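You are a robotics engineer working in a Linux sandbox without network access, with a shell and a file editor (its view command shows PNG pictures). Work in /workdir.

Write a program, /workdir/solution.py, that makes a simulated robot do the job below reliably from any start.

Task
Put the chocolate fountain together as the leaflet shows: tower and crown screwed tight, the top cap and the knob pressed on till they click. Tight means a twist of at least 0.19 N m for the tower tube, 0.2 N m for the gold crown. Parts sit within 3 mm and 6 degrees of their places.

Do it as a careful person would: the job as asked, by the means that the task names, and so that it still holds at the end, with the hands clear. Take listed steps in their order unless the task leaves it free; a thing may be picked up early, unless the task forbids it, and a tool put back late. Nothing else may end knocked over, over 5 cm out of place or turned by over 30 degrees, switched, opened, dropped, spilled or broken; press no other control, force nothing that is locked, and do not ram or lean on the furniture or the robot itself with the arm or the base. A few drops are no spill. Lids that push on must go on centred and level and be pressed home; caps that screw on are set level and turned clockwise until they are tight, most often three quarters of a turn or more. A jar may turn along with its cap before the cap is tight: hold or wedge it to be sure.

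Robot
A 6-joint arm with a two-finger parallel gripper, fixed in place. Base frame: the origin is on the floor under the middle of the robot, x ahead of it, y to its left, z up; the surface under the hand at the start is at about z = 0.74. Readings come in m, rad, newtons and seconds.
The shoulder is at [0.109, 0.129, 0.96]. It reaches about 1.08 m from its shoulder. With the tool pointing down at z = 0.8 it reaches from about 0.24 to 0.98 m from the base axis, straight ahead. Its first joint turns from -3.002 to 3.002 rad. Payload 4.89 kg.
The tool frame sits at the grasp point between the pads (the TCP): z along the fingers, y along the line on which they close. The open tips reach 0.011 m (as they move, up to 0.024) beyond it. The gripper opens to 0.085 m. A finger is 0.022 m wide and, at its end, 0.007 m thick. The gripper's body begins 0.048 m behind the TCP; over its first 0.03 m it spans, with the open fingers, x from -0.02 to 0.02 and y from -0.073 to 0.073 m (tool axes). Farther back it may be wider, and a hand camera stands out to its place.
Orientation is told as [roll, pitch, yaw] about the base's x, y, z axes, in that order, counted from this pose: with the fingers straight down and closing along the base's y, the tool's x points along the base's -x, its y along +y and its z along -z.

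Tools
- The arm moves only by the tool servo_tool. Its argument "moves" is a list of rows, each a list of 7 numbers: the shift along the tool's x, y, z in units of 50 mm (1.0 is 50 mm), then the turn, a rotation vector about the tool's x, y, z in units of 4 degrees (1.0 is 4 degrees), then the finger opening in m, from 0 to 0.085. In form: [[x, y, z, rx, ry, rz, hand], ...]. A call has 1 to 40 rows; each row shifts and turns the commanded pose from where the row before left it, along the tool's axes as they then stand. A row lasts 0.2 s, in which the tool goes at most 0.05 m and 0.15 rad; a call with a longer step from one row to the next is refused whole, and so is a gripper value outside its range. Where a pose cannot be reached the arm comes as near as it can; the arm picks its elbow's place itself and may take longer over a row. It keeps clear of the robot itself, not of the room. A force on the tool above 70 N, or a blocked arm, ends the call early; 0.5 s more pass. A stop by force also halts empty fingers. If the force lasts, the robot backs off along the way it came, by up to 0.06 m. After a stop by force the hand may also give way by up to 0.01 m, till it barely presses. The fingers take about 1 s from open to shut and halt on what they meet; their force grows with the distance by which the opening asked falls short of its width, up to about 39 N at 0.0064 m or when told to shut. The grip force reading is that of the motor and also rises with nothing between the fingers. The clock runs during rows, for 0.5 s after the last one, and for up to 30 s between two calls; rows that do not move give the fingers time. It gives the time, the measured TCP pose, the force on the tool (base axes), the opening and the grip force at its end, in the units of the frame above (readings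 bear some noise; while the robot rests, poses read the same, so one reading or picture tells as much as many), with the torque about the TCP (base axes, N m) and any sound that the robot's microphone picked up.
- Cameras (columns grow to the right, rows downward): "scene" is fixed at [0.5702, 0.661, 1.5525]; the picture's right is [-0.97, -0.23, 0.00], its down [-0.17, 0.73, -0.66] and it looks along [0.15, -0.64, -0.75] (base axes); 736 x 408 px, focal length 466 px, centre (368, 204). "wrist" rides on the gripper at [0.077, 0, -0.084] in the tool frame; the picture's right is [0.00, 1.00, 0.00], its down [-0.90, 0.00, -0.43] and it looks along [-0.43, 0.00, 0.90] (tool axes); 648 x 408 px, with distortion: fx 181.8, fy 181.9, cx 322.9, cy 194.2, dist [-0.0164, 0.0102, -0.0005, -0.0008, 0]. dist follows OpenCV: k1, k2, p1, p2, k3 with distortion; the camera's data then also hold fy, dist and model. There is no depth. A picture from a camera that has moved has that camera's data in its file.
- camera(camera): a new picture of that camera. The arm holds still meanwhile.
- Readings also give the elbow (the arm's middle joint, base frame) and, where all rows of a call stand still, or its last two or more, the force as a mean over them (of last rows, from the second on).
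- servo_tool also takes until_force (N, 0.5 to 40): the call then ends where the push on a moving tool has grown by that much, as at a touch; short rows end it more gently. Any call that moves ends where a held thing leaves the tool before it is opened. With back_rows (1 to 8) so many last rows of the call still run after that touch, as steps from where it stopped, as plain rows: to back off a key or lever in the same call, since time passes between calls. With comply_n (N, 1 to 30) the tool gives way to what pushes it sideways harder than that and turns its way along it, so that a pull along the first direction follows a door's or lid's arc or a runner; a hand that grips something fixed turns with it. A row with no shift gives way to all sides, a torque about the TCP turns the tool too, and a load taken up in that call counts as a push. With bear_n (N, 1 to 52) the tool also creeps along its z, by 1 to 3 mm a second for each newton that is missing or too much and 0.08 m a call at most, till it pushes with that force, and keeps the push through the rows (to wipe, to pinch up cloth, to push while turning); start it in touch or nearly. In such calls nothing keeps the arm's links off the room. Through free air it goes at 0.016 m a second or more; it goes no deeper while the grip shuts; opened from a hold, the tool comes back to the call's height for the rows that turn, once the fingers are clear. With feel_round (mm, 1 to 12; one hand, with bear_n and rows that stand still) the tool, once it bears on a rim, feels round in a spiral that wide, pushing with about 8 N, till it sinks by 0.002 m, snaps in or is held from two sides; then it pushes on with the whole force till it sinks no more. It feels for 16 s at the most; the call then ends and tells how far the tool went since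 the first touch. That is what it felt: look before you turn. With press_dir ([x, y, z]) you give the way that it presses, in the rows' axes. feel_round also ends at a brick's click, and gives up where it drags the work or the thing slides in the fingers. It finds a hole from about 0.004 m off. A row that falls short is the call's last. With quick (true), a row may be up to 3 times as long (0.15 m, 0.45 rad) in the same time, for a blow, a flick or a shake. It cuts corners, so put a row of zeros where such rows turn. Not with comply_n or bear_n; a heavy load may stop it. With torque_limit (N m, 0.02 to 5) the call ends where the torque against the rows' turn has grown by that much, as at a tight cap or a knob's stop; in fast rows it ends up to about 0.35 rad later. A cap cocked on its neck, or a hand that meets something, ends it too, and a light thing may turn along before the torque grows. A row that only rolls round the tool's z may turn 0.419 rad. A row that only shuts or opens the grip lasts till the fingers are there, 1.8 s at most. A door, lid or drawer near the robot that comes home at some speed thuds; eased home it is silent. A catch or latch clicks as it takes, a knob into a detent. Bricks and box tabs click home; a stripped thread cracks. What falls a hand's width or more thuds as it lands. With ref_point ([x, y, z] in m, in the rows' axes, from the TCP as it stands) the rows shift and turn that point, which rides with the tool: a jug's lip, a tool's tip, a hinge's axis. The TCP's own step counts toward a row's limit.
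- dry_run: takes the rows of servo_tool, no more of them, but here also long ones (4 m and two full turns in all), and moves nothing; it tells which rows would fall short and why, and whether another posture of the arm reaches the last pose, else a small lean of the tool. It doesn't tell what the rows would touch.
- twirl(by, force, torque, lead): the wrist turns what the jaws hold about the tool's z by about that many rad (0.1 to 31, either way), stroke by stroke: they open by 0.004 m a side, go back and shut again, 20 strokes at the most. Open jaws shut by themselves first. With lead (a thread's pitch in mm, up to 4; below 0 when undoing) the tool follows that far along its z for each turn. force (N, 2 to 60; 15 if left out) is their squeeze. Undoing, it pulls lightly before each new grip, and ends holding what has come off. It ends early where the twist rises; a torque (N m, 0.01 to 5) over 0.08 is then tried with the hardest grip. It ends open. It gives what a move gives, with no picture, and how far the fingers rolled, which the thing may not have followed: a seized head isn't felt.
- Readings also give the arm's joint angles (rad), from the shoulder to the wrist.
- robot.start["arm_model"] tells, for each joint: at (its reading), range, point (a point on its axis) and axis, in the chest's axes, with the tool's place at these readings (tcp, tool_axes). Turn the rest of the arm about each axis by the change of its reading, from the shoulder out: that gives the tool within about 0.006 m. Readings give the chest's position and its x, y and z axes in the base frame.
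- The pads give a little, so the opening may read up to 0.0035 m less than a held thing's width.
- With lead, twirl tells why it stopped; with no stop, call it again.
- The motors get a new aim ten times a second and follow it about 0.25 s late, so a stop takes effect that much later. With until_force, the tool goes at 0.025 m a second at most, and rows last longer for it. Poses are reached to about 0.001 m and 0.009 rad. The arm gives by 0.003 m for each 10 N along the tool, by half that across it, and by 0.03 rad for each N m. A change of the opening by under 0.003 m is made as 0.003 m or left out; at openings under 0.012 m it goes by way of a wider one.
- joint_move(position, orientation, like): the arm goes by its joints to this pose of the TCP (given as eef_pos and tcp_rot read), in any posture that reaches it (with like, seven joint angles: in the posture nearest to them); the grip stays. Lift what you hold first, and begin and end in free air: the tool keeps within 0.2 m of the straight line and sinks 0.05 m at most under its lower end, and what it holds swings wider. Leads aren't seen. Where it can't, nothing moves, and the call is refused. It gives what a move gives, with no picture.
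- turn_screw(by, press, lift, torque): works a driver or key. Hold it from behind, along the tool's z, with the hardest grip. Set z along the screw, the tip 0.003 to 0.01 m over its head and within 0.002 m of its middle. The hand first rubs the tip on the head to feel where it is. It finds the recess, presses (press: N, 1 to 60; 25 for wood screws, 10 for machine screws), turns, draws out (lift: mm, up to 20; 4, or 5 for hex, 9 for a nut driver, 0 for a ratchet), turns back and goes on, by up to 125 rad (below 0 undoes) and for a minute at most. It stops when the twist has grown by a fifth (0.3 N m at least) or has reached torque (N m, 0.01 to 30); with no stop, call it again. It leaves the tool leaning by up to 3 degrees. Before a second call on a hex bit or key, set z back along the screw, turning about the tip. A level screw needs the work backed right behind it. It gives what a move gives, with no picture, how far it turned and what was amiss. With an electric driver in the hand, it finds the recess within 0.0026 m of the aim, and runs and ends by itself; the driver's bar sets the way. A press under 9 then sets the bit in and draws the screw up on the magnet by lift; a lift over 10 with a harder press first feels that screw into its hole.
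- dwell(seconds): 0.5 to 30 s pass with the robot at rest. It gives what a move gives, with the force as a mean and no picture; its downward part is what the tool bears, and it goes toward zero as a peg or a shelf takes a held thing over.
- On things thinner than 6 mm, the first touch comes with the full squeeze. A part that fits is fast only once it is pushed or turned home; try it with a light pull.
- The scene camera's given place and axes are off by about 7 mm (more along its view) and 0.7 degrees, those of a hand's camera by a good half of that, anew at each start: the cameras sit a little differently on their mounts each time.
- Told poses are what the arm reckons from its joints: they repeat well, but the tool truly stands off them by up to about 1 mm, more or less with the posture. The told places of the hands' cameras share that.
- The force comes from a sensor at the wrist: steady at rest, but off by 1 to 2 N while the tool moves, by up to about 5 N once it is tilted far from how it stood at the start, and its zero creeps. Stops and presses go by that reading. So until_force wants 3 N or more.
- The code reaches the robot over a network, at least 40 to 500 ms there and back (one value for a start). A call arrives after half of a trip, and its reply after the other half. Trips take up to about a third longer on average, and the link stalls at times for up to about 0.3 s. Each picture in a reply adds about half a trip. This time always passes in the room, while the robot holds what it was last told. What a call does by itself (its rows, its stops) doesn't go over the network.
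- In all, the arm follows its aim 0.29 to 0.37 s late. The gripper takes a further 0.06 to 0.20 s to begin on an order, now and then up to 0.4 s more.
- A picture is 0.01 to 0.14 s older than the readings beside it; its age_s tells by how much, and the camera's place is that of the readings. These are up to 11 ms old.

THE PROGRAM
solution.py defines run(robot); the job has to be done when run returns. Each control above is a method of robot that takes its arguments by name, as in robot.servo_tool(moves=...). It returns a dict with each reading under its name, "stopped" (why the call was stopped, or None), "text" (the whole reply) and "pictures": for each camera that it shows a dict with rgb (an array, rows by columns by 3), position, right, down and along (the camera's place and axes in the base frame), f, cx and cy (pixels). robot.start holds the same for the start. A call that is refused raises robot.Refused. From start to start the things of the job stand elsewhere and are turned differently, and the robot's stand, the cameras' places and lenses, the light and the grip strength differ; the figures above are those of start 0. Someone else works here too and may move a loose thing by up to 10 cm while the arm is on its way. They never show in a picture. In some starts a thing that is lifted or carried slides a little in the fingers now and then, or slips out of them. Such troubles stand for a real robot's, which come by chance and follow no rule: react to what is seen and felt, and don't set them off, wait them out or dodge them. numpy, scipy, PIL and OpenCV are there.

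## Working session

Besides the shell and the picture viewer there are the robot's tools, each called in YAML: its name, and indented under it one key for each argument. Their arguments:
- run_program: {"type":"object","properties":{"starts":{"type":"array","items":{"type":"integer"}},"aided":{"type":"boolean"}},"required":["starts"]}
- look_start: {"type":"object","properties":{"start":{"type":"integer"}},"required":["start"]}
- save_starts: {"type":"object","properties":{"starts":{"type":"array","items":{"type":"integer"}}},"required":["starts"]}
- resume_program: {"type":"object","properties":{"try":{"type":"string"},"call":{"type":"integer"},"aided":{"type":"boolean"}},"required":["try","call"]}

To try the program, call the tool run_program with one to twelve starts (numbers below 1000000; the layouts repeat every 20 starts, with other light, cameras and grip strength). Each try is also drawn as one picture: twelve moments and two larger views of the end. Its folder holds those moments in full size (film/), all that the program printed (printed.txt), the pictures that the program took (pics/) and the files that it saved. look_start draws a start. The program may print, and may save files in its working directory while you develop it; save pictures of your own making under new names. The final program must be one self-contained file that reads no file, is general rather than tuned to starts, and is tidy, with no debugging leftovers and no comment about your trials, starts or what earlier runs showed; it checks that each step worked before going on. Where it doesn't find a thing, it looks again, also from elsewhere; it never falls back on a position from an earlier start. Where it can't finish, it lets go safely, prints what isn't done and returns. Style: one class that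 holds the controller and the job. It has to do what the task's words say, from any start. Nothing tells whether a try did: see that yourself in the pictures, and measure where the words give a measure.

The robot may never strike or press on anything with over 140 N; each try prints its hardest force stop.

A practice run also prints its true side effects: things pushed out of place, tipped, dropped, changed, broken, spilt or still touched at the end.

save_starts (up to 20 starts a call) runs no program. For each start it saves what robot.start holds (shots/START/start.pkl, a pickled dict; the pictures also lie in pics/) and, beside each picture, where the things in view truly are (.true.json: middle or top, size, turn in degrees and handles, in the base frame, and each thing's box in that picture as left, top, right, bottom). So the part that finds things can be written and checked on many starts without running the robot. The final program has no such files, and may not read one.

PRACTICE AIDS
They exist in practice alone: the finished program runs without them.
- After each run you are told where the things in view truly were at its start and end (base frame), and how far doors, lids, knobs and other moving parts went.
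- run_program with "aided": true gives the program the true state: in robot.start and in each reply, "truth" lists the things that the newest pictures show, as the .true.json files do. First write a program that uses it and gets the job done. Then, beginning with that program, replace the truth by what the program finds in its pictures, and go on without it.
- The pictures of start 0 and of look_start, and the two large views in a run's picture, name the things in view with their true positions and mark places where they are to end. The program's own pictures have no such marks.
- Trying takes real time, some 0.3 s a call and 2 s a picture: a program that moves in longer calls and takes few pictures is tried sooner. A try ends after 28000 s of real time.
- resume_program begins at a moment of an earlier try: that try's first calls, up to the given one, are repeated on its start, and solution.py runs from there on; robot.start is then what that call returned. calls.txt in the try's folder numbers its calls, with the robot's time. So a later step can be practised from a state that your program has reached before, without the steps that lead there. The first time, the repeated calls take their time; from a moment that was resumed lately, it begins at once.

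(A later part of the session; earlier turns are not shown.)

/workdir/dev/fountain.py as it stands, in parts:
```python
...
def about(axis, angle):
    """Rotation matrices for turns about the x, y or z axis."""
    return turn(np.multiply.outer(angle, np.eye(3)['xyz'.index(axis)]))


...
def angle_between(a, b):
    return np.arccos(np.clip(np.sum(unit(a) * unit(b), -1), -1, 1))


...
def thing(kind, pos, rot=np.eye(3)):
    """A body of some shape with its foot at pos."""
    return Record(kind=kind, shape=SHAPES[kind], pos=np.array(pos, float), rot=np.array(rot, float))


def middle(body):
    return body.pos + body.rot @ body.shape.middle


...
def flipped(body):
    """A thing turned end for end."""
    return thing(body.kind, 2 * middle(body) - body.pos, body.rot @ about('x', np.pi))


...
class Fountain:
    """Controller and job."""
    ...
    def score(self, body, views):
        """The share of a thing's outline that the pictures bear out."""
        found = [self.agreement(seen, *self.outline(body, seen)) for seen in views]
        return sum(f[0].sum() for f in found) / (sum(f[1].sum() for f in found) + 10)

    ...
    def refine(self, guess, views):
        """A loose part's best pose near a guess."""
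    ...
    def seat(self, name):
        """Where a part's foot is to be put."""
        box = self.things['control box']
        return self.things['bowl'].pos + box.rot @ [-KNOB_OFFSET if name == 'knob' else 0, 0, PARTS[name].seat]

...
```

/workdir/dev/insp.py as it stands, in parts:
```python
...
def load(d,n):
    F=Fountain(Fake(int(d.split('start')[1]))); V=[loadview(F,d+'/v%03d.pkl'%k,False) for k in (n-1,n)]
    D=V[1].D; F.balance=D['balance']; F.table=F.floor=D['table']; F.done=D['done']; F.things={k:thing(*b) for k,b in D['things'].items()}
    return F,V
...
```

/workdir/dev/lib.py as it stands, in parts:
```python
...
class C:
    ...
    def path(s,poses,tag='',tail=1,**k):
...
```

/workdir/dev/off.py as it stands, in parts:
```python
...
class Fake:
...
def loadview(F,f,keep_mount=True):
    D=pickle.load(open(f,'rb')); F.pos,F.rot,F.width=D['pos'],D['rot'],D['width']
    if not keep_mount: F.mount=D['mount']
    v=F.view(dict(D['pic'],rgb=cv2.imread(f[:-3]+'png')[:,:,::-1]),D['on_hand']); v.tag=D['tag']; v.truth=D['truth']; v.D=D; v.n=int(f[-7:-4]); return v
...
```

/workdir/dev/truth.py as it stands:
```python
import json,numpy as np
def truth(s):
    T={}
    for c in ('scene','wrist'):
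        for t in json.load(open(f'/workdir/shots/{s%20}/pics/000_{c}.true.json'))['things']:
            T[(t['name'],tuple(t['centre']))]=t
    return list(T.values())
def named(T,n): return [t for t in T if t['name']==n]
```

```bash
cd /workdir && cat dev/harness.py dev/stub.py dev/dropper.py dev/drops.py dev/build.py dev/scan.py
```

```text
import sys,pickle,time,traceback; sys.path.insert(0,'/workdir/dev')
from fountain import *
KIND={'auger':'auger','tower tube':'tube','pierced guard ring':'guard','large fountain tier':'large tier','middle fountain tier':'middle tier','small fountain tier':'small tier','black spacer':'spacer','gold crown':'crown','white top cap':'cap','red knob':'knob'}
SKIP=('time_s','eef_pos','tcp_rot','contact_force','torque','gripper_width','gripper_force','joint angles','elbow','chest position','chest axes',"joints allow a turn about the tool's z of")
class Dev(Fountain):
    n=0; verbose=False; truth=None; tag='survey'; calls=0
    def read(s,reply):
        super().read(reply); s.calls+=1
        if reply.get('truth'): s.truth=reply['truth']
        if s.verbose or (reply.get('stopped') and 'as much as was asked' not in reply['stopped'] and 'amount asked' not in reply['stopped']) or 'heard' in reply.get('text','') or 'leant' in reply.get('text','') or 'out of reach' in reply.get('text',''): s.show('>')
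    def note(s,t):
        with open('log.txt','a') as f: f.write('%4.0f %s\n'%(s.reply['time_s'],t))
    def show(s,tag=''):
        o=s.reply; extra=[l[:110] for l in o['text'].split('\n') if l.split(':')[0] not in SKIP and not l.startswith(('hardest','stops so'))]+([str(s.joints)] if 'leant' in o['text'] else [])
        s.note('%s %s p%s F%s w%s %s'%(tag,s.tag,o['eef_pos'],o['contact_force'],o['gripper_width'],extra))
    def err(s,b):
        T=[t for t in s.truth or [] if KIND.get(t['name'])==b.kind]
        if not T: return '?'
        t=min(T,key=lambda t:np.linalg.norm(middle(b)-t['centre']))
        return 'err %s tilt %.1f/%d'%(((middle(b)-t['centre'])*1e3).round(1),angle_between(b.rot[:,2],UP)/DEG,t['tilt'])
    def view(s,picture,on_hand):
        seen=super().view(picture,on_hand); seen.n=s.n
        pic=dict(picture); rgb=pic.pop('rgb')
        cv2.imwrite('v%03d.png'%s.n,rgb[:,:,::-1])
        pickle.dump(dict(pic=pic,on_hand=on_hand,pos=s.pos,rot=s.rot,width=s.width,joints=s.joints,truth=s.reply.get('truth'),tag=s.tag,mount=s.mount.copy(),balance=s.balance,time=s.reply['time_s'],done=list(s.done),table=s.table,
            things={k:(b.kind,b.pos,b.rot) for k,b in s.things.items()},held=s.held and (s.held.kind,s.held.pos,s.held.rot)),open('v%03d.pkl'%s.n,'wb'))
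        s.n+=1
        return seen
    def load(s):
        import os; n=int(os.getcwd().split('start')[-1])%20
        st=pickle.load(open(f'/workdir/dev/st{n}.pkl','rb')); s.mount=st['mount']; s.balance=st['balance']
        s.things={k:thing(*b) for k,b in st['things'].items()}; s.table=s.floor=s.things['bowl'].pos[2]; s.homes={n:s.things[n].pos.copy() for n in EDGES}
    def restore(s,f):
        D=pickle.load(open('/workdir/runs/'+f+'.pkl','rb')); s.mount=D['mount']; s.balance=D['balance']; s.done=D['done']; s.table=s.floor=D['table']
        s.things={k:thing(*b) for k,b in D['things'].items()}; s.homes={n:s.things[n].pos.copy() for n in EDGES}
        for k in PARTS:
            if k in s.things: s.things[k].merit=0.5
        s.held=D['held'] and thing(*D['held']); s.opening=0.0 if s.held else min(s.width,OPEN); s.n=200
    def survey(s):
        super().survey(); s.note('SURVEY table %.4f mount %s '%(s.table,(s.mount*1e3).round(1))+'; '.join('%s %.2f %s'%(n,s.things[n].merit,s.err(s.things[n])) for n in PARTS))
    def inspect(s,name,guess):
        s.tag='locate '+name; b=super().inspect(name,guess)
        s.note('%s v%d inspect S%.2f trust %.2f %s'%(name.upper(),s.n-1,b.score,b.trust,s.err(b))); return b
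    def pick_up(s,name):
        s.tag='pick '+name; s.plan=None; p=super().pick_up(name); q=s.plan
        s.note(('picked' if p else 'NOT PICKED')+(' lean %.0f w %.4f fall %.0f c%.1f%s slack %g'%(q.hold.lean/DEG,s.width,q.fall*1e3,q.cost,' PARKS'*q.parks,s.slack) if q else '')); s.tag='carry '+name; return p
    def put_on(s,name,plan):
        r=super().put_on(name,plan)
        if not r: s.note('NOT PUT ON')
        return r
    def park(s,name,plan):
        s.note('PARK '+name); super().park(name,plan)
    def lose(s,name):
        s.note('SLIPPED %s at %s'%(name,((middle(s.in_hand())-s.things['bowl'].pos)@s.things['control box'].rot*1e3).round())); print('slipped',name); super().lose(name)
    def confirm(s,name):
        s.tag='confirm '+name; r=super().confirm(name)
        if not r: s.note('NOT CONFIRMED')
        return r
    def travel(s,goal,opening=None):
        r=super().travel(goal,opening)
        if not r: s.note('TRAVEL FAILED '+s.tag)
        return r
def run(robot):
    F=Dev(robot)
    try: F.work()
    except Exception: F.note(traceback.format_exc()); print(traceback.format_exc()[-400:])
    print('done',len(F.done),'t',F.reply['time_s'])
import sys; sys.path.insert(0,'/workdir/dev')
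from harness import run
import os
from harness import *
class Dropper(Dev):
    """practice only: lets go of parts on the way"""
    drops={n:1 for n in PARTS}; span=(0.05,1.0)
    def __init__(s,robot):
        super().__init__(robot); s.rng=np.random.default_rng(int(os.getcwd().split('start')[-1])); s.left=dict(s.drops); s.cut=None
    def put_on(s,name,plan):
        if s.left.get(name,0)>0: s.left[name]-=1; s.cut=s.rng.uniform(*s.span)
        return super().put_on(name,plan)
    def send(s,rows,**o):
        if s.cut is None or not s.held or len(rows)<3: return super().send(rows,**o)
        k=int(s.cut*len(rows)); s.cut=None; rows=rows[:k+1]
        op=np.zeros(len(rows)); op[-2:]=min(s.width+0.012,OPEN)
        s.read(s.robot.servo_tool(moves=np.c_[rows[:,:3]/0.05,rows[:,3:]/(4*DEG),op].tolist())); raise Slipped
    def lose(s,name):
        s.at=((middle(s.in_hand())-s.things['bowl'].pos)@s.things['control box'].rot*1e3).round(); kind=s.held.kind
        Fountain.lose(s,name); s.robot.dwell(seconds=2)
        T=[t for c in ('scene','wrist') for t in s.robot.camera(camera=c).get('truth',[]) if KIND.get(t['name'])==kind]
        rel=lambda t:((np.array(t['centre'])-s.things['bowl'].pos)@s.things['control box'].rot*1e3).round()
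        s.note('DROP %s at %s -> %s'%(name,s.at,sorted({'%s t%d'%(rel(t),t['tilt']) for t in T})))
    def assemble(s,name):
        t=s.reply['time_s']
        try: super().assemble(name); s.note('RESULT %s ok %.0f'%(name,s.reply['time_s']-t))
        except Unfinished as e: s.note('RESULT %s FAIL %s'%(name,e)); raise
def run(robot):
    F=Dropper(robot)
    try: F.work()
    except Exception: F.note(traceback.format_exc()); print(traceback.format_exc()[-400:])
    print('done',len(F.done),'t',F.reply['time_s'])
import sys,glob,re
for d in sorted(sum((glob.glob('/workdir/runs/'+p+'*') for p in sys.argv[1:]),[])):
    print('==',d.split('/')[-1]); cur=''
    for l in open(d+'/log.txt'):
        t=l[5:].strip()
        if t.startswith('DROP'): cur+=re.sub(r"[.']",'',re.sub(r'\s+',' ',t[5:])).replace('[ ','[')+' '
        elif t.startswith('RESULT'):
            if cur or 'FAIL' in t: print(' ',cur+t.split(' ok ')[-1] if ' ok ' in t else cur+t[7:])
            cur=''
        elif 'inspect' in t and cur: cur+='i' if float(t.split('trust ')[1].split()[0])>=1 else '.'
        elif t.startswith(('NOT','PARK','TRAVEL','FOLLOW','TOW')): cur+={'NOT PI':'n','NOT PU':'U','NOT CO':'C'}.get(t[:6],t[0])
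        elif t.startswith('picked') and cur: cur+='p'
        elif 'Traceback' in l or 'leant' in l: print(l[:200])
import re,sys
out=[]
for l in open('/workdir/dev/fountain.py'):
    t=l.strip()
    if t.startswith('self.note(') or re.match(r'if .*: self\.note\(',t) or t in('self.plan = plan',"self.tag = 'box'") or t.endswith('#dev'): continue
    out.append(l)
s=''.join(out); assert 'self.note' not in s and 'self.err' not in s
compile(s,'solution.py','exec'); open('/workdir/solution.py','w').write(s); print(len(out),'lines; longest',max(map(len,out)))
import sys,re,glob
for d in sorted(sum((glob.glob('/workdir/runs/'+p+'*') for p in sys.argv[1:]),[])):
    print('==',d.split('/')[-1]); cur=''
    for l in open(d+'/log.txt'):
        l=l.rstrip(); t=l[5:]
        m=re.match(r'([A-Z ]+) v\d+ inspect S(\S+) trust (\S+) err \[(.*)\]',t)
        if m:
            cur=m[1].lower(); e=max(abs(float(x)) for x in m[4].split())
            if (float(m[3])>=1 and e>1.5) or (float(m[3])<1.2 and e<4): print(l)
            continue
        m=re.match(r'standoff (\S+) of (\S+)',t)
        if m:
            if float(m[1])<0.5*float(m[2]): print(l,cur)
            continue
        m=re.match(r'picked lean (\S+) w \S+ fall (\S+) c(\S+)( PARKS)? slack (\S+)',t)
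        if m:
            if float(m[2])>30 or float(m[3])>6 or m[4] or float(m[5]): print(l,cur)
            continue
        m=re.match(r'kept (\S+) err \[(.*?)\] tilt (\S+)/(\d+) slid (\S+) x(\S+) err \[(.*?)\] tilt (\S+)/',t)
        if m:
            slid=float(m[5])*float(m[6])>1.15*float(m[1]); e=max(abs(float(x)) for x in m[7 if slid else 2].split())
            if e>1.6 or slid or abs(float(m[8 if slid else 3])-float(m[4]))>3: print(l,cur)
            continue
        m=re.match(r'bowl (\S+) n (\d+) moved \[(.*)\]',t)
        if m:
            if int(m[2])>=60 and (float(m[1])<0.25 or max(abs(float(x)) for x in m[3].split()[:2])>2): print(l,cur)
            continue
        m=re.match(r'confirm (\S+) at (\S+), high (\S+)',t)
        if m:
            if float(m[3])>1.15*float(m[1]) or float(m[1])<0.15: print(l,cur)
            continue
        m=re.match(r'screwed True by (\S+)',t)
        if m:
            if not 4<float(m[1])<6.5: print(l,cur)
            continue
        m=re.match(r'twists \[(.*)\]',t)
        if m:
            if not 0.26<float(m[1].split()[-1])<0.4: print(l,cur)
            continue
        m=re.match(r'pin (\S+)',t)
        if m:
            if float(m[1])<0.45: print(l)
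            continue
        if t.startswith('SURVEY'):
            for p in t.split('; '):
                m=re.search(r'([a-z ]+) (\d\.\d\d) err \[(.*)\]',p)
                if m and max(abs(float(x)) for x in m[3].split())>4: print('  survey',m[1],m[2],m[3])
            continue
        if t.startswith('scene bowl') or ('heard' in t and 'snap' in t) or re.match(r'key \S+ short',t): continue
        print(l[:170])
```

```bash
cd /workdir && cat /tmp/t52.py; cat dev/insp.py; cat dev/off.py; python3 dev/drops.py 043; ls runs | tail -15; df -h /workdir | tail -1
```

```text
import sys; sys.path.insert(0,'/workdir/dev')
from insp import *
import collections
R=collections.defaultdict(list)
for d,name,n,pos,rot,e,tl in sum((pickle.load(open(f,'rb')) for f in glob.glob('/tmp/insp_a_*.pkl')),[]):
    F,V=load(d,n); b=thing(PARTS[name].kind,pos,rot)
    S=F.score(b,V); col=F.colouring(b.shape,V,b.pos[None],b.rot[None])[0]; weak=min(F.score(b,[v]) for v in V)
    trust=min(S,weak/0.7)*min(col/0.55,1)/PARTS[name].sure
    ev=[]
    for v in V:
        P,T=F.outline(b,v); a,vis=F.agreement(v,P,T); nrm=F.project(v,P,T)[2]
        w=(nrm[:,None]*np.exp(-1j*np.arange(8)*np.pi/8)).real**4*vis[:,None]
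        ev.append(((a@w),w.sum(0)))
    even=np.mean([(a/(w+1)).min() for a,w in ev])
    tilt=angle_between(rot[:,2],UP)/DEG; dt=abs(tilt-tl)
    if b.kind in('guard','spacer'): dt=min(dt,abs(180-tilt-tl))
    ok=e<(12 if name=='auger' else 5) and dt<12
    R[b.kind].append((ok,trust,even,F.afloat(b)*1e3,d[-12:-9]+'/'+d[-3:]+'/%d'%n,tilt,e))
for k,v in R.items():
    T=[x for x in v if x[0]]; Fa=[x for x in v if not x[0] and x[1]>0.7]
    print(k,len(T),'true: trust',np.sort([x[1] for x in T])[:4].round(2),'even',np.sort([x[2] for x in T])[:4].round(2),'afloat',np.sort([x[3] for x in T])[-4:].round(1))
    print('    false',len(Fa),' '.join('%.2f/%.2f/%.0f'%x[1:4] for x in sorted(Fa,key=lambda x:-x[1])[:14]))
# replay inspections; cache fitted poses with their truth
import sys,re; sys.path.insert(0,'/workdir/dev')
from off import *
def listing(pats):
    for d in sorted(sum((glob.glob('/workdir/runs/'+p+'*') for p in pats),[])):
        if not os.path.exists(d+'/log.txt'): continue
        for l in open(d+'/log.txt'):
            m=re.match(r'([A-Z ]+) v(\d+) inspect S(\S+) trust (\S+)',l[5:])
            if m: yield d,m[1].lower(),int(m[2]),float(m[4])
def load(d,n):
    F=Fountain(Fake(int(d.split('start')[1]))); V=[loadview(F,d+'/v%03d.pkl'%k,False) for k in (n-1,n)]
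    D=V[1].D; F.balance=D['balance']; F.table=F.floor=D['table']; F.done=D['done']; F.things={k:thing(*b) for k,b in D['things'].items()}
    return F,V
if __name__=='__main__':
    out=[]; part_,of=map(int,sys.argv[2:4])
    for i,(d,name,n,trust) in enumerate(listing(sys.argv[1].split(','))):
        if i%of!=part_ or trust<0.6: continue
        F,V=load(d,n); guess=F.things[name]
        fits=[guess]+F.search(name,V,middle(guess),(0.018,0.018),PARTS[name].tilts,[])[:1]
        b=max((F.polish(b,V) for b in fits),key=lambda b:b.merit)
        T=[t for v in V for t in v.truth or [] if KIND.get(t['name'])==b.kind]; e=999; tl=0
        if T:
            t=min(T,key=lambda t:np.linalg.norm(middle(b)-t['centre'])); e=np.linalg.norm(middle(b)-t['centre'])*1e3; tl=t['tilt']
        out.append((d,name,n,b.pos,b.rot,e,tl))
    pickle.dump(out,open('/tmp/insp_%s_%d.pkl'%(sys.argv[4],part_),'wb'))
import sys,pickle,time; sys.path.insert(0,'/workdir/dev')
from fountain import *
import fountain
from truth import *
class Fake:
    def __init__(s,st): s.start=pickle.load(open(f'/workdir/shots/{st%20}/start.pkl','rb'))
def true_axis(s):
    b=named(truth(s),'fountain base')[0]; y=np.radians(b['yaw']+90)
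    return np.array([b['centre'][0]+0.03*np.cos(y),b['centre'][1]+0.03*np.sin(y),0.74]),y
def draw(F,seen,bodies,k=2,box=None,col=(0,0,255),mask=False):
    im=np.clip(seen.rgb[:,:,::-1],0,255).astype('u1').copy()
    if mask: im[seen.free==0]=im[seen.free==0]//2+np.array([60,0,0],'u1')
    x0,y0,x1,y1=box or (0,0,im.shape[1],im.shape[0])
    im=cv2.warpAffine(im,np.array([[k,0,-k*x0],[0,k,-k*y0]],float),(int((x1-x0)*k),int((y1-y0)*k)),flags=cv2.INTER_CUBIC)
    for b in bodies:
        P,T=F.outline(b,seen); px,vis=F.project(seen,P)
        for q in px[vis]: cv2.circle(im,(int((q.real-x0)*k*16),int((q.imag-y0)*k*16)),14,col,-1,cv2.LINE_AA,4)
    return im
def crop(F,seen,b,size=None,out=240,others=(),show=True):
    c=b.pos+b.rot@b.shape.middle; px=F.project(seen,c[None])[0][0]
    if size is None: size=2.6*b.shape.reach*seen.lens[0,0]/max(((c-F.eye(seen)[0])@F.eye(seen)[1])[2],0.03)
    return cv2.resize(draw(F,seen,[b,*others] if show else [],out/size,(px.real-size/2,px.imag-size/2,px.real+size/2,px.imag+size/2)),(out,out))
def sheet(ims,cols,out='/tmp/v/a.png'):
    ims=list(ims)
    while len(ims)%cols: ims.append(ims[0]*0)
    cv2.imwrite(out,np.vstack([np.hstack(ims[i:i+cols]) for i in range(0,len(ims),cols)]))
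def label(im,t): cv2.putText(im,str(t),(3,13),0,0.45,(0,0,0),3); cv2.putText(im,str(t),(3,13),0,0.45,(0,255,0),1); return im
import glob,os
KIND={'auger':'auger','tower tube':'tube','pierced guard ring':'guard','large fountain tier':'large tier','middle fountain tier':'middle tier','small fountain tier':'small tier','black spacer':'spacer','gold crown':'crown','white top cap':'cap','red knob':'knob'}
def rundir(s,pre='01[456]'): return sorted(glob.glob(f'/workdir/runs/{pre}_start{s}'))[-1]
def loadview(F,f,keep_mount=True):
    D=pickle.load(open(f,'rb')); F.pos,F.rot,F.width=D['pos'],D['rot'],D['width']
    if not keep_mount: F.mount=D['mount']
    v=F.view(dict(D['pic'],rgb=cv2.imread(f[:-3]+'png')[:,:,::-1]),D['on_hand']); v.tag=D['tag']; v.truth=D['truth']; v.D=D; v.n=int(f[-7:-4]); return v
def loadrun(F,d,tags=None):
    out=[]
    for f in sorted(glob.glob(d+'/v*.pkl')):
        if tags is None or pickle.load(open(f,'rb'))['tag'].split()[0] in tags: out.append(loadview(F,f))
    return out
def yawof(b): return np.degrees(np.arctan2(b.rot[1,0],b.rot[0,0]))
def wrap(a): return (a+180)%360-180
def setup(s,tags=('scene','cal','over')):
    F=Fountain(Fake(s)); st=pickle.load(open(f'/tmp/st{s}.pkl','rb')); F.mount=st['mount']; F.balance=st['balance']
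    F.things={k:thing(*b) for k,b in st['things'].items()}
    return F,loadrun(F,rundir(s),tags)
def closeviews(s,V):
    G={}
    for v in V:
        if v.tag.startswith('close'): G.setdefault(v.tag,[]).append(v)
    for tag,W in G.items():
        w=tag.split(); k=' '.join(w[1:-2]); xy=np.array(w[-2:],float)
        t=[t for t in truth(s) if KIND.get(t['name'])==k and np.allclose(t['centre'][:2],xy,atol=1e-3)][0]
        now=[u for u in W[-1].truth if u['name']==t['name'] and np.allclose(u['centre'],t['centre'],atol=2e-3)]
        if now: yield k,t,W
def rhmap(F,b,views,rs,hs):
    a=np.arange(48)*np.pi/24; R,H=np.meshgrid(rs,hs)
    P=np.stack([R[...,None]*np.cos(a),R[...,None]*np.sin(a),H[...,None]+0*a],-1)*MM@b.rot.T+b.pos; T=np.c_[-np.sin(a),np.cos(a),0*a]@b.rot.T
    out=0
    for v in views:
        px,vis,n=F.project(v,P,T+0*P); px=px.reshape(-1,48); n=n.reshape(-1,48)*0.5
        g=lambda p:cv2.remap(v.rgb,p.real.astype('f4'),p.imag.astype('f4'),cv2.INTER_CUBIC)
        d=np.linalg.norm(g(px+n)-g(px-n),axis=2); out=out+(np.sqrt(d)*vis.reshape(-1,48)).mean(1).reshape(R.shape)
    return out
def cached(s,F=None):
    F=F or Fountain(Fake(s)); st=pickle.load(open(f'/workdir/dev/st{s}.pkl','rb')); F.mount=st['mount']; F.balance=st['balance']
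    F.things={k:thing(*b) for k,b in st['things'].items()}; F.table=F.floor=F.things['bowl'].pos[2]; F.homes={n:F.things[n].pos.copy() for n in EDGES}
    return F
== 043_start120
  auger at [5 9 191] -> [[18 -31 93] t75] ipCiCiCiCi151
  tube at [79 -141 146] -> [[93 -143 25] t96] ip153
  guard at [-24 157 183] -> [[-37 116 12] t180] .ip89
  large tier at [-1 116 305] -> [[23 236 27] t171] .ilarge tier FAIL the large tier is out of reach
== 043_start121
  auger at [33 53 221] -> [[52 93 88] t0] .....ipCi285
  tube at [24 -130 230] -> [[32 -145 93] t0] ipTF.in.....ip505
  guard at [-26 6 300] -> [[-33 30 80] t15] ip78
  large tier at [-5 163 274] -> [[13 173 22] t5] ip70
  lower spacer at [-47 -56 252] -> [[-19 -240 27] t90, [-134 288 18] t0] ..iFTFTFn.iFTFn..iFTFnininininlower spacer FAIL the lower spacer would not go on
== 043_start122
  auger at [7 9 191] -> [[23 -31 93] t74] .ip122
  n.iptube at [171 -139 167] -> [[188 -132 19] t92] ip176
  guard at [36 102 202] -> [[58 81 12] t0] ip88
  large tier at [74 256 164] -> [[85 300 24] t0] .ip79
  lower spacer at [-8 37 287] -> [[-108 -145 17] t22, [-14 64 84] t129] .i.ininininin.ininlower spacer FAIL the lower spacer would not go on
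== 043_start123
  auger at [16 56 215] -> [[-28 -9 94] t76] ....inip190
  tube at [49 -142 183] -> [[60 -153 94] t0] ip135
  guard at [-50 168 170] -> [[-45 164 21] t0] ip71
  large tier at [37 238 144] -> [[26 268 25] t0] ip65
  lower spacer at [90 130 132] -> [[87 125 11] t0] ip68
  middle tier at [-10 -36 289] -> [[-114 -159 23] t6] .ip68
  upper spacer at [0 -1 266] -> [[-1 0 193] t0] ...ip103
  small tier at [-82 189 177] -> [[-96 210 25] t0] ip62
  crown at [1 -1 306] -> [[28 -1062 -716] t81] .crown FAIL the crown was not found
== 043_start124
  auger at [18 32 201] -> [[6 -28 93] t76] .ip169
  tube at [65 -44 385] -> [[165 -158 19] t92] ...ip208
  guard at [-0 -0 268] -> [[-394 -115 -728] t0] .......n.......n.......nin.......guard FAIL the guard was not found
== 043_start125
  auger at [7 8 192] -> [[24 39 151] t0] ...inip210
  tube at [4 -85 303] -> [[18 -214 28] t92] .ip147
  guard at [-22 169 231] -> [[0 199 21] t0] ip70
  large tier at [61 278 147] -> [[62 322 25] t0] .ip64
  lower spacer at [-99 122 112] -> [[-121 -136 16] t17, [66 90 21] t90] ..ip101
  middle tier at [5 -64 300] -> [[7 -128 26] t163] .inimiddle tier FAIL the middle tier is out of reach
== 043_start126
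  auger at [49 155 159] -> [[122 81 15] t93] .ipPip186
  tube at [-7 2 353] -> [[-376 -301 -721] t92] .......n..in.......n.i............n.......nintube FAIL the tube would not go on
== 043_start127
  auger at [53 157 179] -> [[148 132 12] t90] .ipCi153
  tube at [1 -186 123] -> [[19 -182 45] t76] ip177
  guard at [-9 130 197] -> [[-7 143 21] t0] ip86
  large tier at [8 13 277] -> [[40 76 115] t170] ...ininin......CiC.....353
  lower spacer at [-87 93 180] -> [[-125 -133 16] t15, [-66 108 21] t90] ipC.......nin.ininininlower spacer FAIL the lower spacer would not go on
040_start107
040_start108
040_start109
040_start110
040_start112
041_start101
042_start101
043_start120
043_start121
043_start122
043_start123
043_start124
043_start125
043_start126
043_start127
/dev/vda        252G  7.2G   75G   9% /
```

```bash
cd /workdir && grep -H "SLIPPED" runs/0{2,3,40,41,42}*/log.txt | cut -c6-120 | tail -30; echo; sed -n '/TUBE/,$p' runs/043_start121/log.txt | cut -c1-170 | head -30; cat runs/040_start105/printed.txt | head -20; ls runs/040_start105 | grep -v '^v'
```

```text
025_start3/log.txt: 270 SLIPPED large tier at [ 13. 307.  75.]
026_start0/log.txt: 458 SLIPPED crown at [ -47. -150.  180.]
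026_start19/log.txt: 591 SLIPPED cap at [-31. -58. 287.]
031_start31/log.txt: 312 SLIPPED large tier at [159. 348.  72.]
031_start31/log.txt: 543 SLIPPED crown at [ 18. -91. 239.]
033_start51/log.txt: 513 SLIPPED small tier at [-84. 280.  45.]
040_start102/log.txt: 354 SLIPPED middle tier at [  46. -256.   55.]
040_start104/log.txt: 306 SLIPPED large tier at [ 85. 348.  70.]
040_start105/log.txt: 256 SLIPPED guard at [-10.  97. 265.]
040_start105/log.txt: 558 SLIPPED crown at [ -28. -105.  227.]
040_start107/log.txt: 506 SLIPPED crown at [-28. -55. 265.]
040_start109/log.txt: 248 SLIPPED guard at [-29.  86. 250.]

 329 TUBE v53 inspect S0.72 trust 2.27 err [ 0.3 -0.2  0.3] tilt 0.1/0
 335 standoff 0.69 of 0.72
 346 picked lean 15 w 0.0337 fall 0 c0.1 slack 0
 350 DROP tube at [  24. -130.  230.] -> ['[  32. -145.   93.] t0']
 359 TUBE v56 inspect S0.64 trust 1.51 err [-0.1 -0.1  1.4] tilt 0.6/0
 365 standoff 0.59 of 0.64
 376 picked lean 0 w 0.0341 fall 0 c0.1 slack 0
 380 kept 0.33 err [ 0.4 -0.9 24.5] tilt 1.2/0 slid 0.38 x0.80 err [ 0.3 -0.8 19.3] tilt 5.6/0
 380 bowl 0.89 n 164 moved [-0.5 -0.1  0.5]
 391 tube short 24.1 poke [0. 0.]
 394 tube short 23.9 poke [1.6 0. ]
 398 tube short 24.0 poke [0.8 1.4]
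 401 tube short 24.2 poke [-0.8  1.4]
 404 tube short 24.0 poke [-1.6  0. ]
 408 tube short 23.7 poke [-0.8 -1.4]
 411 tube short 23.8 poke [ 0.8 -1.4]
 414 tube short 23.5 poke [3.2 0. ]
 418 tube short 23.4 poke [2.8 1.6]
 421 tube short 23.4 poke [1.6 2.8]
 425 tube short 23.2 poke [0.  3.2]
 428 tube short 23.1 poke [-1.6  2.8]
 432 tube short 23.2 poke [-2.8  1.6]
 435 tube short 22.9 poke [-3.2  0. ]
 439 tube short 22.8 poke [-2.8 -1.6]
 442 tube short 23.2 poke [-1.6 -2.8]
 445 tube short 23.2 poke [-0.  -3.2]
 449 tube short 22.8 poke [ 1.6 -2.8]
 452 tube short 22.7 poke [ 2.8 -1.6]
 456 tube short 22.9 poke [4.8 0. ]
 459 tube short 22.8 poke [4.4 1.8]
slipped guard
slipped crown
Stopped: the crown was not found. Not put on: crown, cap, knob.
done 8 t 733.1
calls.txt
film
film.png
log.txt
pics
printed.txt
solution.py
```

```bash
cd /workdir && python3 - <<'E'
import glob,re
for f in sorted(glob.glob('runs/0[34]*/log.txt')):
    cur=''
    for l in open(f):
        t=l[5:]
        m=re.match(r'([A-Z ]+) v\d+ inspect',t)
        if m: cur=m[1]
        m=re.match(r'kept (\S+) err \[(.*?)\] tilt (\S+)/(\d+) slid (\S+) x(\S+) err \[(.*?)\] tilt (\S+)/',t)
        if m:
            e=[float(x) for x in m[2].split()]
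            if max(map(abs,e))>2.5 or abs(float(m[3])-float(m[4]))>5: print(f[5:18],cur,re.sub(r'\s+',' ',t.strip()))
E
```

```text
031_start31/l CROWN kept 0.65 err [-2.2 4.3 1.6] tilt 91.7/89 slid 0.69 x0.98 err [-2.8 5.7 1.5] tilt 83.3/89
040_start102/ CROWN kept 0.10 err [-0. 0.9 4.3] tilt 0.8/1 slid 0.54 x0.96 err [0.2 1.1 0.1] tilt 0.4/1
040_start104/ SMALL TIER kept 0.24 err [ 0.2 -0.2 5.7] tilt 1.7/1 slid 0.68 x0.84 err [0.3 0.2 0.7] tilt 1.0/1
040_start104/ CROWN kept 0.27 err [-0.3 0.6 5.9] tilt 1.1/3 slid 0.56 x0.97 err [-0.9 0.6 2. ] tilt 3.5/3
040_start105/ GUARD kept 0.63 err [ 0.1 -0.6 0.6] tilt 0.7/180 slid 0.57 x0.98 err [ 0.3 -0.6 2. ] tilt 4.6/180
040_start105/ SMALL TIER kept 0.45 err [-0.1 -0.5 5.5] tilt 4.0/0 slid 0.77 x0.94 err [ 0. -0.4 1.1] tilt 1.7/0
040_start107/ LOWER SPACER kept 0.37 err [-3. 2. -1.2] tilt 0.7/5 slid 0.46 x0.97 err [-0. -0.1 -1.8] tilt 7.7/5
043_start120/ AUGER kept 0.27 err [ 0.5 -2.1 -24.9] tilt 2.4/1 slid 0.27 x0.99 err [ 0.4 -2.3 -24.5] tilt 2.6/1
043_start120/ GUARD kept 0.53 err [ 1. -1.8 0.7] tilt 0.9/178 slid 0.32 x0.92 err [ 1.9 -3.2 -0. ] tilt 8.4/178
043_start121/ AUGER kept 0.39 err [-0.2 0.3 -7.9] tilt 1.0/1 slid 0.37 x0.95 err [ 0.7 -0.6 -6.8] tilt 3.5/1
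043_start121/ TUBE kept 0.33 err [ 0.4 -0.9 24.5] tilt 1.2/0 slid 0.38 x0.80 err [ 0.3 -0.8 19.3] tilt 5.6/0
043_start121/ TUBE kept 0.33 err [ 0.9 -0.4 22.5] tilt 2.3/1 slid 0.38 x0.89 err [ 0.5 -1.4 18.4] tilt 4.4/1
043_start122/ AUGER kept 0.54 err [ 0. 0.7 -5.2] tilt 0.5/1 slid 0.51 x0.99 err [-0. 1.4 -6.7] tilt 0.8/1
043_start123/ AUGER kept 0.60 err [ -0.5 -1. -10.8] tilt 0.5/1 slid 0.60 x0.98 err [ -0.5 -1.1 -12.2] tilt 0.5/1
043_start123/ UPPER SPACER kept 0.48 err [0.6 0.6 4.5] tilt 4.0/3 slid 0.59 x0.85 err [-1.2 -1. -2. ] tilt 0.4/3
043_start127/ AUGER kept 0.34 err [ 0.6 -0.4 -8.7] tilt 0.4/0 slid 0.39 x0.97 err [ 2.2 -1.6 -8.1] tilt 1.3/0
043_start127/ TUBE kept 0.29 err [ 3.9 -3. 0.6] tilt 0.1/4 slid 0.10 x0.76 err [10.5 -6.4 -7.9] tilt 5.6/4
043_start127/ LOWER SPACER kept 0.64 err [-0.2 0.5 -0.4] tilt 0.3/180 slid 0.66 x0.87 err [-1.6 0.1 -1.1] tilt 0.1/180
```

```bash
cd /workdir && time python3 /tmp/t52.py; cat dev/ed.py dev/see.py
```

```text
auger 37 true: trust [1.33 1.34 1.37 1.41] even [0.19 0.23 0.23 0.24] afloat [4.5 4.5 5.5 8.5]
    false 7 1.21/0.30/2 1.05/0.26/4 0.90/0.15/4 0.76/0.05/2 0.72/-0.04/2 0.72/0.10/4 0.71/0.03/3
guard 31 true: trust [1.04 1.07 1.14 1.54] even [0.37 0.39 0.43 0.62] afloat [0.6 1.  1.  1.5]
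    false 9 1.20/-0.17/2 1.03/0.34/13 0.90/-0.17/2 0.88/-0.03/3 0.78/-0.15/4 0.78/-0.15/12 0.75/-0.19/1 0.73/0.05/18 0.73/0.09/5
spacer 39 true: trust [0.87 1.51 1.56 1.67] even [0.22 0.55 0.58 0.62] afloat [1.  1.7 1.9 3.5]
    false 30 1.52/-0.15/1 1.39/-0.21/3 1.39/-0.20/3 1.38/-0.14/3 1.33/-0.14/4 1.33/-0.18/3 1.29/-0.13/2 1.26/-0.10/3 1.25/-0.27/3 1.24/-0.15/2 1.22/-0.19/1 1.22/-0.22/2 1.19/-0.10/1 1.13/-0.07/1
crown 18 true: trust [1.44 1.55 1.55 1.56] even [0.57 0.7  0.72 0.77] afloat [1.  1.  1.5 1.5]
    false 1 0.79/-0.24/3
tube 30 true: trust [1.18 1.2  1.51 1.52] even [0.19 0.29 0.32 0.32] afloat [1.4 1.5 2.  2.7]
    false 23 1.68/0.42/1 1.30/0.26/40 1.12/0.28/30 1.03/0.16/10 1.00/0.15/11 1.00/0.17/14 0.95/-0.01/10 0.90/0.03/10 0.90/0.16/14 0.87/0.15/27 0.80/0.04/10 0.80/0.17/24 0.79/0.19/31 0.78/-0.02/15
large tier 27 true: trust [1.45 1.51 1.53 1.56] even [0.52 0.54 0.57 0.59] afloat [ 1.   1.   1.5 12. ]
    false 12 1.17/0.40/2 1.08/0.39/2 1.07/0.39/2 1.03/0.29/3 0.89/0.31/2 0.87/0.32/0 0.84/0.28/2 0.84/0.32/2 0.80/0.23/1 0.77/0.26/1 0.73/0.21/2 0.72/0.23/1
middle tier 19 true: trust [1.49 1.52 1.56 1.7 ] even [0.58 0.59 0.62 0.65] afloat [0.5 0.5 0.5 0.9]
    false 2 1.20/0.43/2 0.83/0.29/5
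small tier 17 true: trust [1.45 1.45 1.47 1.47] even [0.53 0.53 0.53 0.57] afloat [1. 1. 1. 2.]
    false 0 
cap 12 true: trust [1.67 1.71 1.71 1.72] even [0.55 0.6  0.6  0.61] afloat [0.5 0.5 0.6 1. ]
    false 0 
knob 11 true: trust [1.79 1.91 1.92 1.94] even [0.63 0.69 0.71 0.72] afloat [0.5 0.5 0.5 0.5]
    false 0 
class Ed:
    def __init__(s,p='/workdir/dev/fountain.py'): s.p=p; s.s=open(p).read()
    def rep(s,a,b,c=1):
        assert s.s.count(a)>=1,a
        assert c==0 or s.s.count(a)==1,('many',a)
        s.s=s.s.replace(a,b)
    def between(s,a,b,new):
        i=s.s.index(a); j=s.s.index(b,i+1) if b else len(s.s)
        s.s=s.s[:i]+new+s.s[j:]
    def __enter__(s): return s
    def __exit__(s,t,*a):
        if t is None: open(s.p,'w').write(s.s)
# see.py RUN n1 n2 ... [-c kind] : saved views with believed things drawn
import sys; sys.path.insert(0,'/workdir/dev')
from off import *
a=sys.argv[1:]; focus=None; raw=False
if '-r' in a: a.remove('-r'); raw=True
if '-c' in a: i=a.index('-c'); focus=a[i+1]; del a[i:i+2]
ims=[]
for w in a:
    if 'start' in w: d='/workdir/runs/'+w; F=Fountain(Fake(int(w.split('start')[1]))); continue
    v=loadview(F,d+'/v%03d.pkl'%int(w),False); B={k:thing(*b) for k,b in v.D['things'].items()}
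    if v.D['held']: k,p,R=v.D['held']; B['held']=thing(k,F.pos+F.rot@p,F.rot@R)
    if focus: b=B.get(focus,B.get('held')); ims.append(label(crop(F,v,b,size=max(3.5*b.shape.reach*182/np.linalg.norm(middle(b)-F.eye(v)[0]),60),out=300,show=not raw),w+' '+v.tag))
    else: ims.append(label(draw(F,v,[] if raw else [b for k,b in B.items()],1),w+' '+v.tag))
sheet(ims,min(len(ims),5 if focus else 2))
real	0m20.625s
user	0m22.213s
sys	0m0.890s
```

```bash
cd /workdir && cat > /tmp/t53.py <<'E'
import sys; sys.path.insert(0,'/workdir/dev')
from insp import *
for d,name,n,pos,rot,e,tl in sum((pickle.load(open(f,'rb')) for f in glob.glob('/tmp/insp_a_*.pkl')),[]):
    if name!='auger' or e>30: continue
    F,V=load(d,n); b=thing('auger',pos,rot)
    t=[t for v in V for t in v.truth if t['name']=='auger'][0]
    out=[]
    for c in (b,flipped(b)) if abs(rot[2,2])<0.4 else (b,):
        L=np.arange(-0.03,0.0301,0.001)
        M=[thing('auger',c.pos+l*c.rot[:,2],c.rot@about('z',2*np.pi*l/0.021)) for l in L]
        if c is not b:
            c=F.refine(c,V); M=[thing('auger',c.pos+l*c.rot[:,2],c.rot@about('z',2*np.pi*l/0.021)) for l in L]
        S=np.array([F.score(m,V) for m in M]); k=S.argmax()
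        out.append('S0 %.2f best %.2f at %3.0f err %5.1f tilt %d'%(S[30],S[k],L[k]*1e3,(middle(M[k])-t['centre'])@M[k].rot[:,2]*1e3,angle_between(M[k].rot[:,2],UP)/DEG))
    print(d[-12:],n,'e %5.1f'%((middle(b)-t['centre'])@rot[:,2]*1e3),tl,' | '.join(out))
E
python3 /tmp/t53.py; cat /tmp/t50.py
```

```text
s/026_start0 15 e  -1.9 0 S0 0.45 best 0.45 at   0 err  -1.9 tilt 0
/031_start31 15 e  -0.7 0 S0 0.56 best 0.56 at   0 err  -0.7 tilt 0
040_start101 15 e   0.7 0 S0 0.54 best 0.54 at   0 err   0.7 tilt 0
040_start104 15 e   0.4 0 S0 0.57 best 0.57 at   0 err   0.4 tilt 0
040_start105 15 e  -0.6 0 S0 0.55 best 0.56 at  -2 err  -2.6 tilt 0
040_start106 15 e   1.0 0 S0 0.57 best 0.57 at  -2 err  -1.0 tilt 0
040_start109 15 e   0.9 0 S0 0.58 best 0.58 at   0 err   0.9 tilt 0
043_start120 15 e   0.7 0 S0 0.57 best 0.57 at  -1 err  -0.3 tilt 0
043_start120 23 e  -4.1 0 S0 0.38 best 0.38 at  -8 err -12.1 tilt 0
043_start120 29 e  -3.6 0 S0 0.40 best 0.41 at  -5 err  -8.6 tilt 0
043_start121 15 e  -0.2 0 S0 0.53 best 0.53 at   0 err  -0.2 tilt 0
043_start121 45 e  -9.5 90 S0 0.37 best 0.39 at   8 err  -1.5 tilt 89 | S0 0.18 best 0.23 at -29 err -17.3 tilt 95
043_start123 34 e  11.8 76 S0 0.34 best 0.48 at -12 err  -0.2 tilt 76 | S0 0.35 best 0.37 at   2 err  -3.8 tilt 103
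043_start124 15 e   0.4 0 S0 0.55 best 0.56 at  -2 err  -1.6 tilt 0
043_start124 20 e  -1.8 76 S0 0.47 best 0.47 at   0 err  -1.8 tilt 76 | S0 0.32 best 0.38 at -22 err -15.0 tilt 102
043_start125 15 e  -0.4 0 S0 0.56 best 0.56 at   0 err  -0.4 tilt 0
043_start125 32 e  -0.5 92 S0 0.52 best 0.52 at   0 err  -0.5 tilt 91 | S0 0.32 best 0.42 at -23 err -16.3 tilt 88
043_start126 15 e   0.6 0 S0 0.54 best 0.54 at   0 err   0.6 tilt 0
043_start126 20 e  -0.2 93 S0 0.47 best 0.47 at   0 err  -0.2 tilt 93 | S0 0.30 best 0.35 at -21 err -14.8 tilt 86
043_start127 15 e  -0.4 0 S0 0.56 best 0.56 at  -2 err  -2.4 tilt 0
043_start127 20 e  -9.8 90 S0 0.44 best 0.55 at  10 err   0.2 tilt 90 | S0 0.37 best 0.40 at -10 err   5.9 tilt 89
/026_start19 15 e   0.1 0 S0 0.50 best 0.51 at  -2 err  -1.9 tilt 1
040_start100 15 e  -0.8 0 S0 0.57 best 0.57 at   0 err  -0.8 tilt 0
040_start102 15 e  -0.1 0 S0 0.56 best 0.56 at  -3 err  -3.1 tilt 0
040_start103 15 e  -1.1 0 S0 0.53 best 0.53 at   0 err  -1.1 tilt 0
040_start107 15 e  -1.1 0 S0 0.53 best 0.54 at  -2 err  -3.1 tilt 0
040_start108 15 e   0.9 0 S0 0.53 best 0.54 at  -4 err  -3.1 tilt 0
040_start110 15 e  -0.4 0 S0 0.55 best 0.55 at   0 err  -0.4 tilt 0
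043_start120 18 e -25.4 75 S0 0.29 best 0.45 at  26 err   0.6 tilt 74 | S0 0.25 best 0.33 at -28 err   2.6 tilt 106
043_start120 26 e  -3.9 0 S0 0.42 best 0.42 at   0 err  -3.9 tilt 0
043_start120 32 e  -4.7 0 S0 0.42 best 0.42 at  -1 err  -5.7 tilt 0
043_start121 50 e  -7.6 0 S0 0.43 best 0.44 at   2 err  -5.6 tilt 0
043_start122 15 e   0.2 0 S0 0.54 best 0.54 at   0 err   0.2 tilt 0
043_start122 20 e  -6.2 74 S0 0.43 best 0.47 at   6 err  -0.2 tilt 74 | S0 0.32 best 0.39 at -23 err -10.9 tilt 106
043_start123 15 e  -1.7 0 S0 0.51 best 0.52 at  -3 err  -4.7 tilt 0
043_start123 37 e -10.2 76 S0 0.38 best 0.46 at   9 err  -1.2 tilt 76 | S0 0.29 best 0.34 at -17 err  -1.0 tilt 102
043_start125 35 e   0.6 92 S0 0.53 best 0.53 at   0 err   0.6 tilt 91 | S0 0.33 best 0.38 at -23 err -18.1 tilt 88
043_start126 24 e  -0.4 92 S0 0.62 best 0.62 at   0 err  -0.4 tilt 91 | S0 0.44 best 0.47 at -21 err -14.9 tilt 88
043_start127 25 e   0.4 0 S0 0.46 best 0.48 at  -8 err  -7.6 tilt 1
import sys,resource,faulthandler; faulthandler.enable(); sys.path.insert(0,'/workdir/dev')
from off import *
d='/workdir/runs/'+sys.argv[1]; F=Fountain(Fake(int(d.split('start')[1])))
D=pickle.load(open(d+'/v013.pkl','rb')); F.mount=D['mount']; F.balance=D['balance']
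V=[loadview(F,d+'/v%03d.pkl'%i) for i in range(1,14)]
F.things={k:thing(*b) for k,b in D['things'].items()}
F.find_base=lambda:V[:5]; F.overview=lambda:V[5:]; F.note=print
for n in ('fit_leaflet','spot_board','take_stock','search'):
    def wrap(f,n=n):
        def g(*a,**k):
            t=time.time(); c=time.process_time(); r=f(*a,**k); print(n,a[0] if isinstance(a[0],str) else '','%.1f %.1f'%(time.time()-t,time.process_time()-c),resource.getrusage(0).ru_maxrss//1024,flush=True); return r
        return g
    setattr(F,n,wrap(getattr(F,n)))
F.survey()
```

```bash
cd /workdir && cat > /tmp/t54.py <<'E'
import sys; sys.path.insert(0,'/workdir/dev')
from insp import *
for d in sorted(glob.glob('/workdir/runs/04[03]*')):
  for f in sorted(glob.glob(d+'/v*.pkl')):
    D=pickle.load(open(f,'rb'))
    if D['tag']!='confirm auger': continue
    F=Fountain(Fake(int(d.split('start')[1]))); v=loadview(F,f,False); F.things={k:thing(*b) for k,b in D['things'].items()}
    t=[t for t in v.truth if t['name']=='auger']; goal=F.seat('auger')
    R=np.arange(-0.002,0.026,0.002); Y=np.arange(0,360,15)*DEG
    S=np.array([[F.score(thing('auger',goal+r*UP,about('z',y)),[v]) for y in Y] for r in R])
    print(d[-8:],v.n,(np.array(t[0]['centre'])-goal-0.089*UP).round(3) if t else None,(S.max(1)*100).round().astype(int))
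E
python3 /tmp/t54.py
```

```text
start100 18 [-0.     0.001  0.001] [58 62 57 56 47 44 46 48 52 53 52 49 49 42]
start101 18 [-0.     0.    -0.001] [52 54 50 44 39 33 35 35 41 42 41 39 36 33]
start102 18 [ 0. -0.  0.] [50 53 51 46 43 37 35 42 45 46 45 45 41 42]
start103 18 [-0.001  0.001  0.   ] [52 51 48 46 39 36 41 43 44 45 43 41 39 32]
start104 18 [-0.     0.    -0.001] [52 51 51 44 37 35 36 40 44 43 43 42 36 33]
start105 18 [0. 0. 0.] [55 53 52 45 40 39 43 44 45 45 43 41 39 35]
start106 18 [ 0.    -0.002 -0.   ] [48 50 48 45 38 33 34 41 40 42 40 37 38 34]
start107 18 [-0. -0.  0.] [55 56 51 47 39 37 40 42 45 49 46 42 40 34]
start108 18 [ 0.001  0.001 -0.   ] [49 52 50 45 38 35 38 42 44 42 41 38 33 35]
start109 18 [ 0.001  0.    -0.001] [59 61 57 50 45 43 44 49 52 52 50 49 43 42]
start110 18 [ 0. -0. -0.] [59 60 55 52 45 42 41 43 47 51 48 46 43 42]
start120 21 [-0.001  0.001 -0.001] [58 58 54 54 44 42 43 46 49 50 46 46 40 35]
start120 24 [-0.001  0.001 -0.001] [58 59 57 52 46 41 44 45 49 48 46 43 42 37]
start120 27 [-0.001  0.001 -0.001] [59 58 57 53 47 40 44 46 50 53 46 47 41 35]
start120 30 [-0.001  0.001 -0.001] [60 61 59 54 47 44 45 49 50 52 49 45 44 38]
start120 33 [-0.001  0.001 -0.001] [57 60 54 53 44 41 44 46 48 50 48 45 44 35]
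start121 48 [-0.    -0.    -0.001] [35 38 36 34 32 26 30 23 21 22 22 18 20 21]
start121 51 [-0.    -0.    -0.001] [45 49 48 44 39 36 32 31 27 28 28 29 31 31]
start122 23 [ 0.    -0.001 -0.001] [55 55 50 47 47 41 41 39 38 37 36 31 33 36]
start123 40 [-0.001  0.     0.   ] [41 42 43 42 37 33 33 31 28 25 27 27 26 26]
start124 23 [-0.042  0.016 -0.057] [ 2  0  1 -4 -3 -3 -4 -3 -2 -1 -3 -4 -4 -5]
start125 38 [-0.  0.  0.] [44 44 43 41 34 30 27 30 27 31 30 26 24 23]
start126 27 [ 0.     0.001 -0.001] [49 50 45 41 38 37 34 38 39 36 31 29 30 30]
start127 23 [-0. -0. -0.] [44 45 43 46 42 35 35 35 35 32 28 25 25 27]
start127 26 [-0. -0. -0.] [57 54 53 50 44 42 42 45 45 41 39 40 37 39]
```

```bash
cd /workdir && cat > /tmp/t55.py <<'E'
import sys; sys.path.insert(0,'/workdir/dev')
from insp import *
import collections
R=collections.defaultdict(list); N=list(PARTS)
for d in sorted(glob.glob('/workdir/runs/040*')):
  for f in sorted(glob.glob(d+'/v*.pkl')):
    D=pickle.load(open(f,'rb'))
    w=D['tag'].split(' ',1)
    if w[0]=='confirm' and w[1] not in D['done'] and w[1] not in('knob','cap'): name=N[N.index(w[1])+1]
    elif w[0]=='box': name='knob'
    else: continue
    F=Fountain(Fake(int(d.split('start')[1]))); v=loadview(F,f,False); F.things={k:thing(*b) for k,b in D['things'].items()}
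    goal=F.seat(name)-SINK.get(name,0)*UP
    S=[F.score(thing(PARTS[name].kind,goal+r*UP),[v]) for r in np.arange(-0.002,0.0035,0.001)]
    R[name].append(max(S))
for k,v in R.items(): print(k,np.sort(v)[::-1][:12].round(2))
E
python3 /tmp/t55.py; python3 - <<'E'
import glob,re,collections,numpy as np
R=collections.defaultdict(list)
for f in sorted(glob.glob('/workdir/runs/0[23]*/log.txt')+glob.glob('/workdir/runs/04[012]*/log.txt')):
    for l in open(f):
        t=l[5:]
        m=re.match(r'([A-Z ]+) v\d+ inspect',t)
        if m: cur=m[1]
        m=re.match(r'confirm (\S+) at (\S+), high (\S+)',t)
        if m: R[cur].append(float(m[1]))
for k,v in R.items(): print(k,len(v),np.sort(v)[:8],np.median(v))
E
```

```text
tube [ 0.03  0.02  0.01  0.01  0.   -0.01 -0.01 -0.01 -0.02 -0.04 -0.05]
guard [ 0.06  0.04  0.02  0.02  0.02  0.01  0.01 -0.   -0.01 -0.02 -0.04]
large tier [-0.1  -0.1  -0.11 -0.12 -0.13 -0.15 -0.15 -0.15 -0.16 -0.17 -0.17]
lower spacer [0.16 0.15 0.14 0.13 0.13 0.12 0.11 0.1  0.1  0.09 0.09]
middle tier [ 0.14  0.06  0.06  0.05  0.01  0.01 -0.   -0.04 -0.06 -0.07 -0.08]
upper spacer [ 0.1   0.1   0.1   0.   -0.   -0.01 -0.03 -0.04 -0.04 -0.04 -0.04]
small tier [0.2  0.2  0.1  0.09 0.09 0.08 0.07 0.07 0.07 0.06 0.03]
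crown [0.21 0.17 0.12 0.12 0.11 0.09 0.08 0.08 0.08 0.07 0.03]
cap [0.28 0.27 0.26 0.25 0.25 0.24 0.23 0.22 0.21]
knob [0.05 0.05 0.05 0.04 0.04 0.03 0.03 0.03 0.03 0.03 0.02 0.02]
AUGER 36 [0.45 0.47 0.48 0.49 0.5  0.51 0.51 0.51] 0.535
TUBE 36 [0.49 0.52 0.52 0.53 0.54 0.54 0.55 0.56] 0.58
GUARD 36 [0.39 0.39 0.4  0.4  0.41 0.41 0.42 0.42] 0.46
LARGE TIER 36 [0.35 0.37 0.38 0.38 0.38 0.39 0.4  0.4 ] 0.415
LOWER SPACER 36 [0.25 0.26 0.27 0.32 0.33 0.34 0.34 0.37] 0.38
MIDDLE TIER 36 [0.27 0.29 0.31 0.32 0.33 0.33 0.33 0.33] 0.37
UPPER SPACER 36 [0.29 0.32 0.36 0.36 0.36 0.36 0.36 0.36] 0.39
SMALL TIER 35 [0.35 0.41 0.43 0.44 0.44 0.46 0.47 0.48] 0.52
CROWN 32 [0.57 0.58 0.59 0.59 0.59 0.59 0.59 0.6 ] 0.63
CAP 31 [0.56 0.64 0.67 0.67 0.67 0.67 0.68 0.68] 0.69
KNOB 29 [0.65 0.66 0.68 0.72 0.73 0.73 0.74 0.74] 0.76
```

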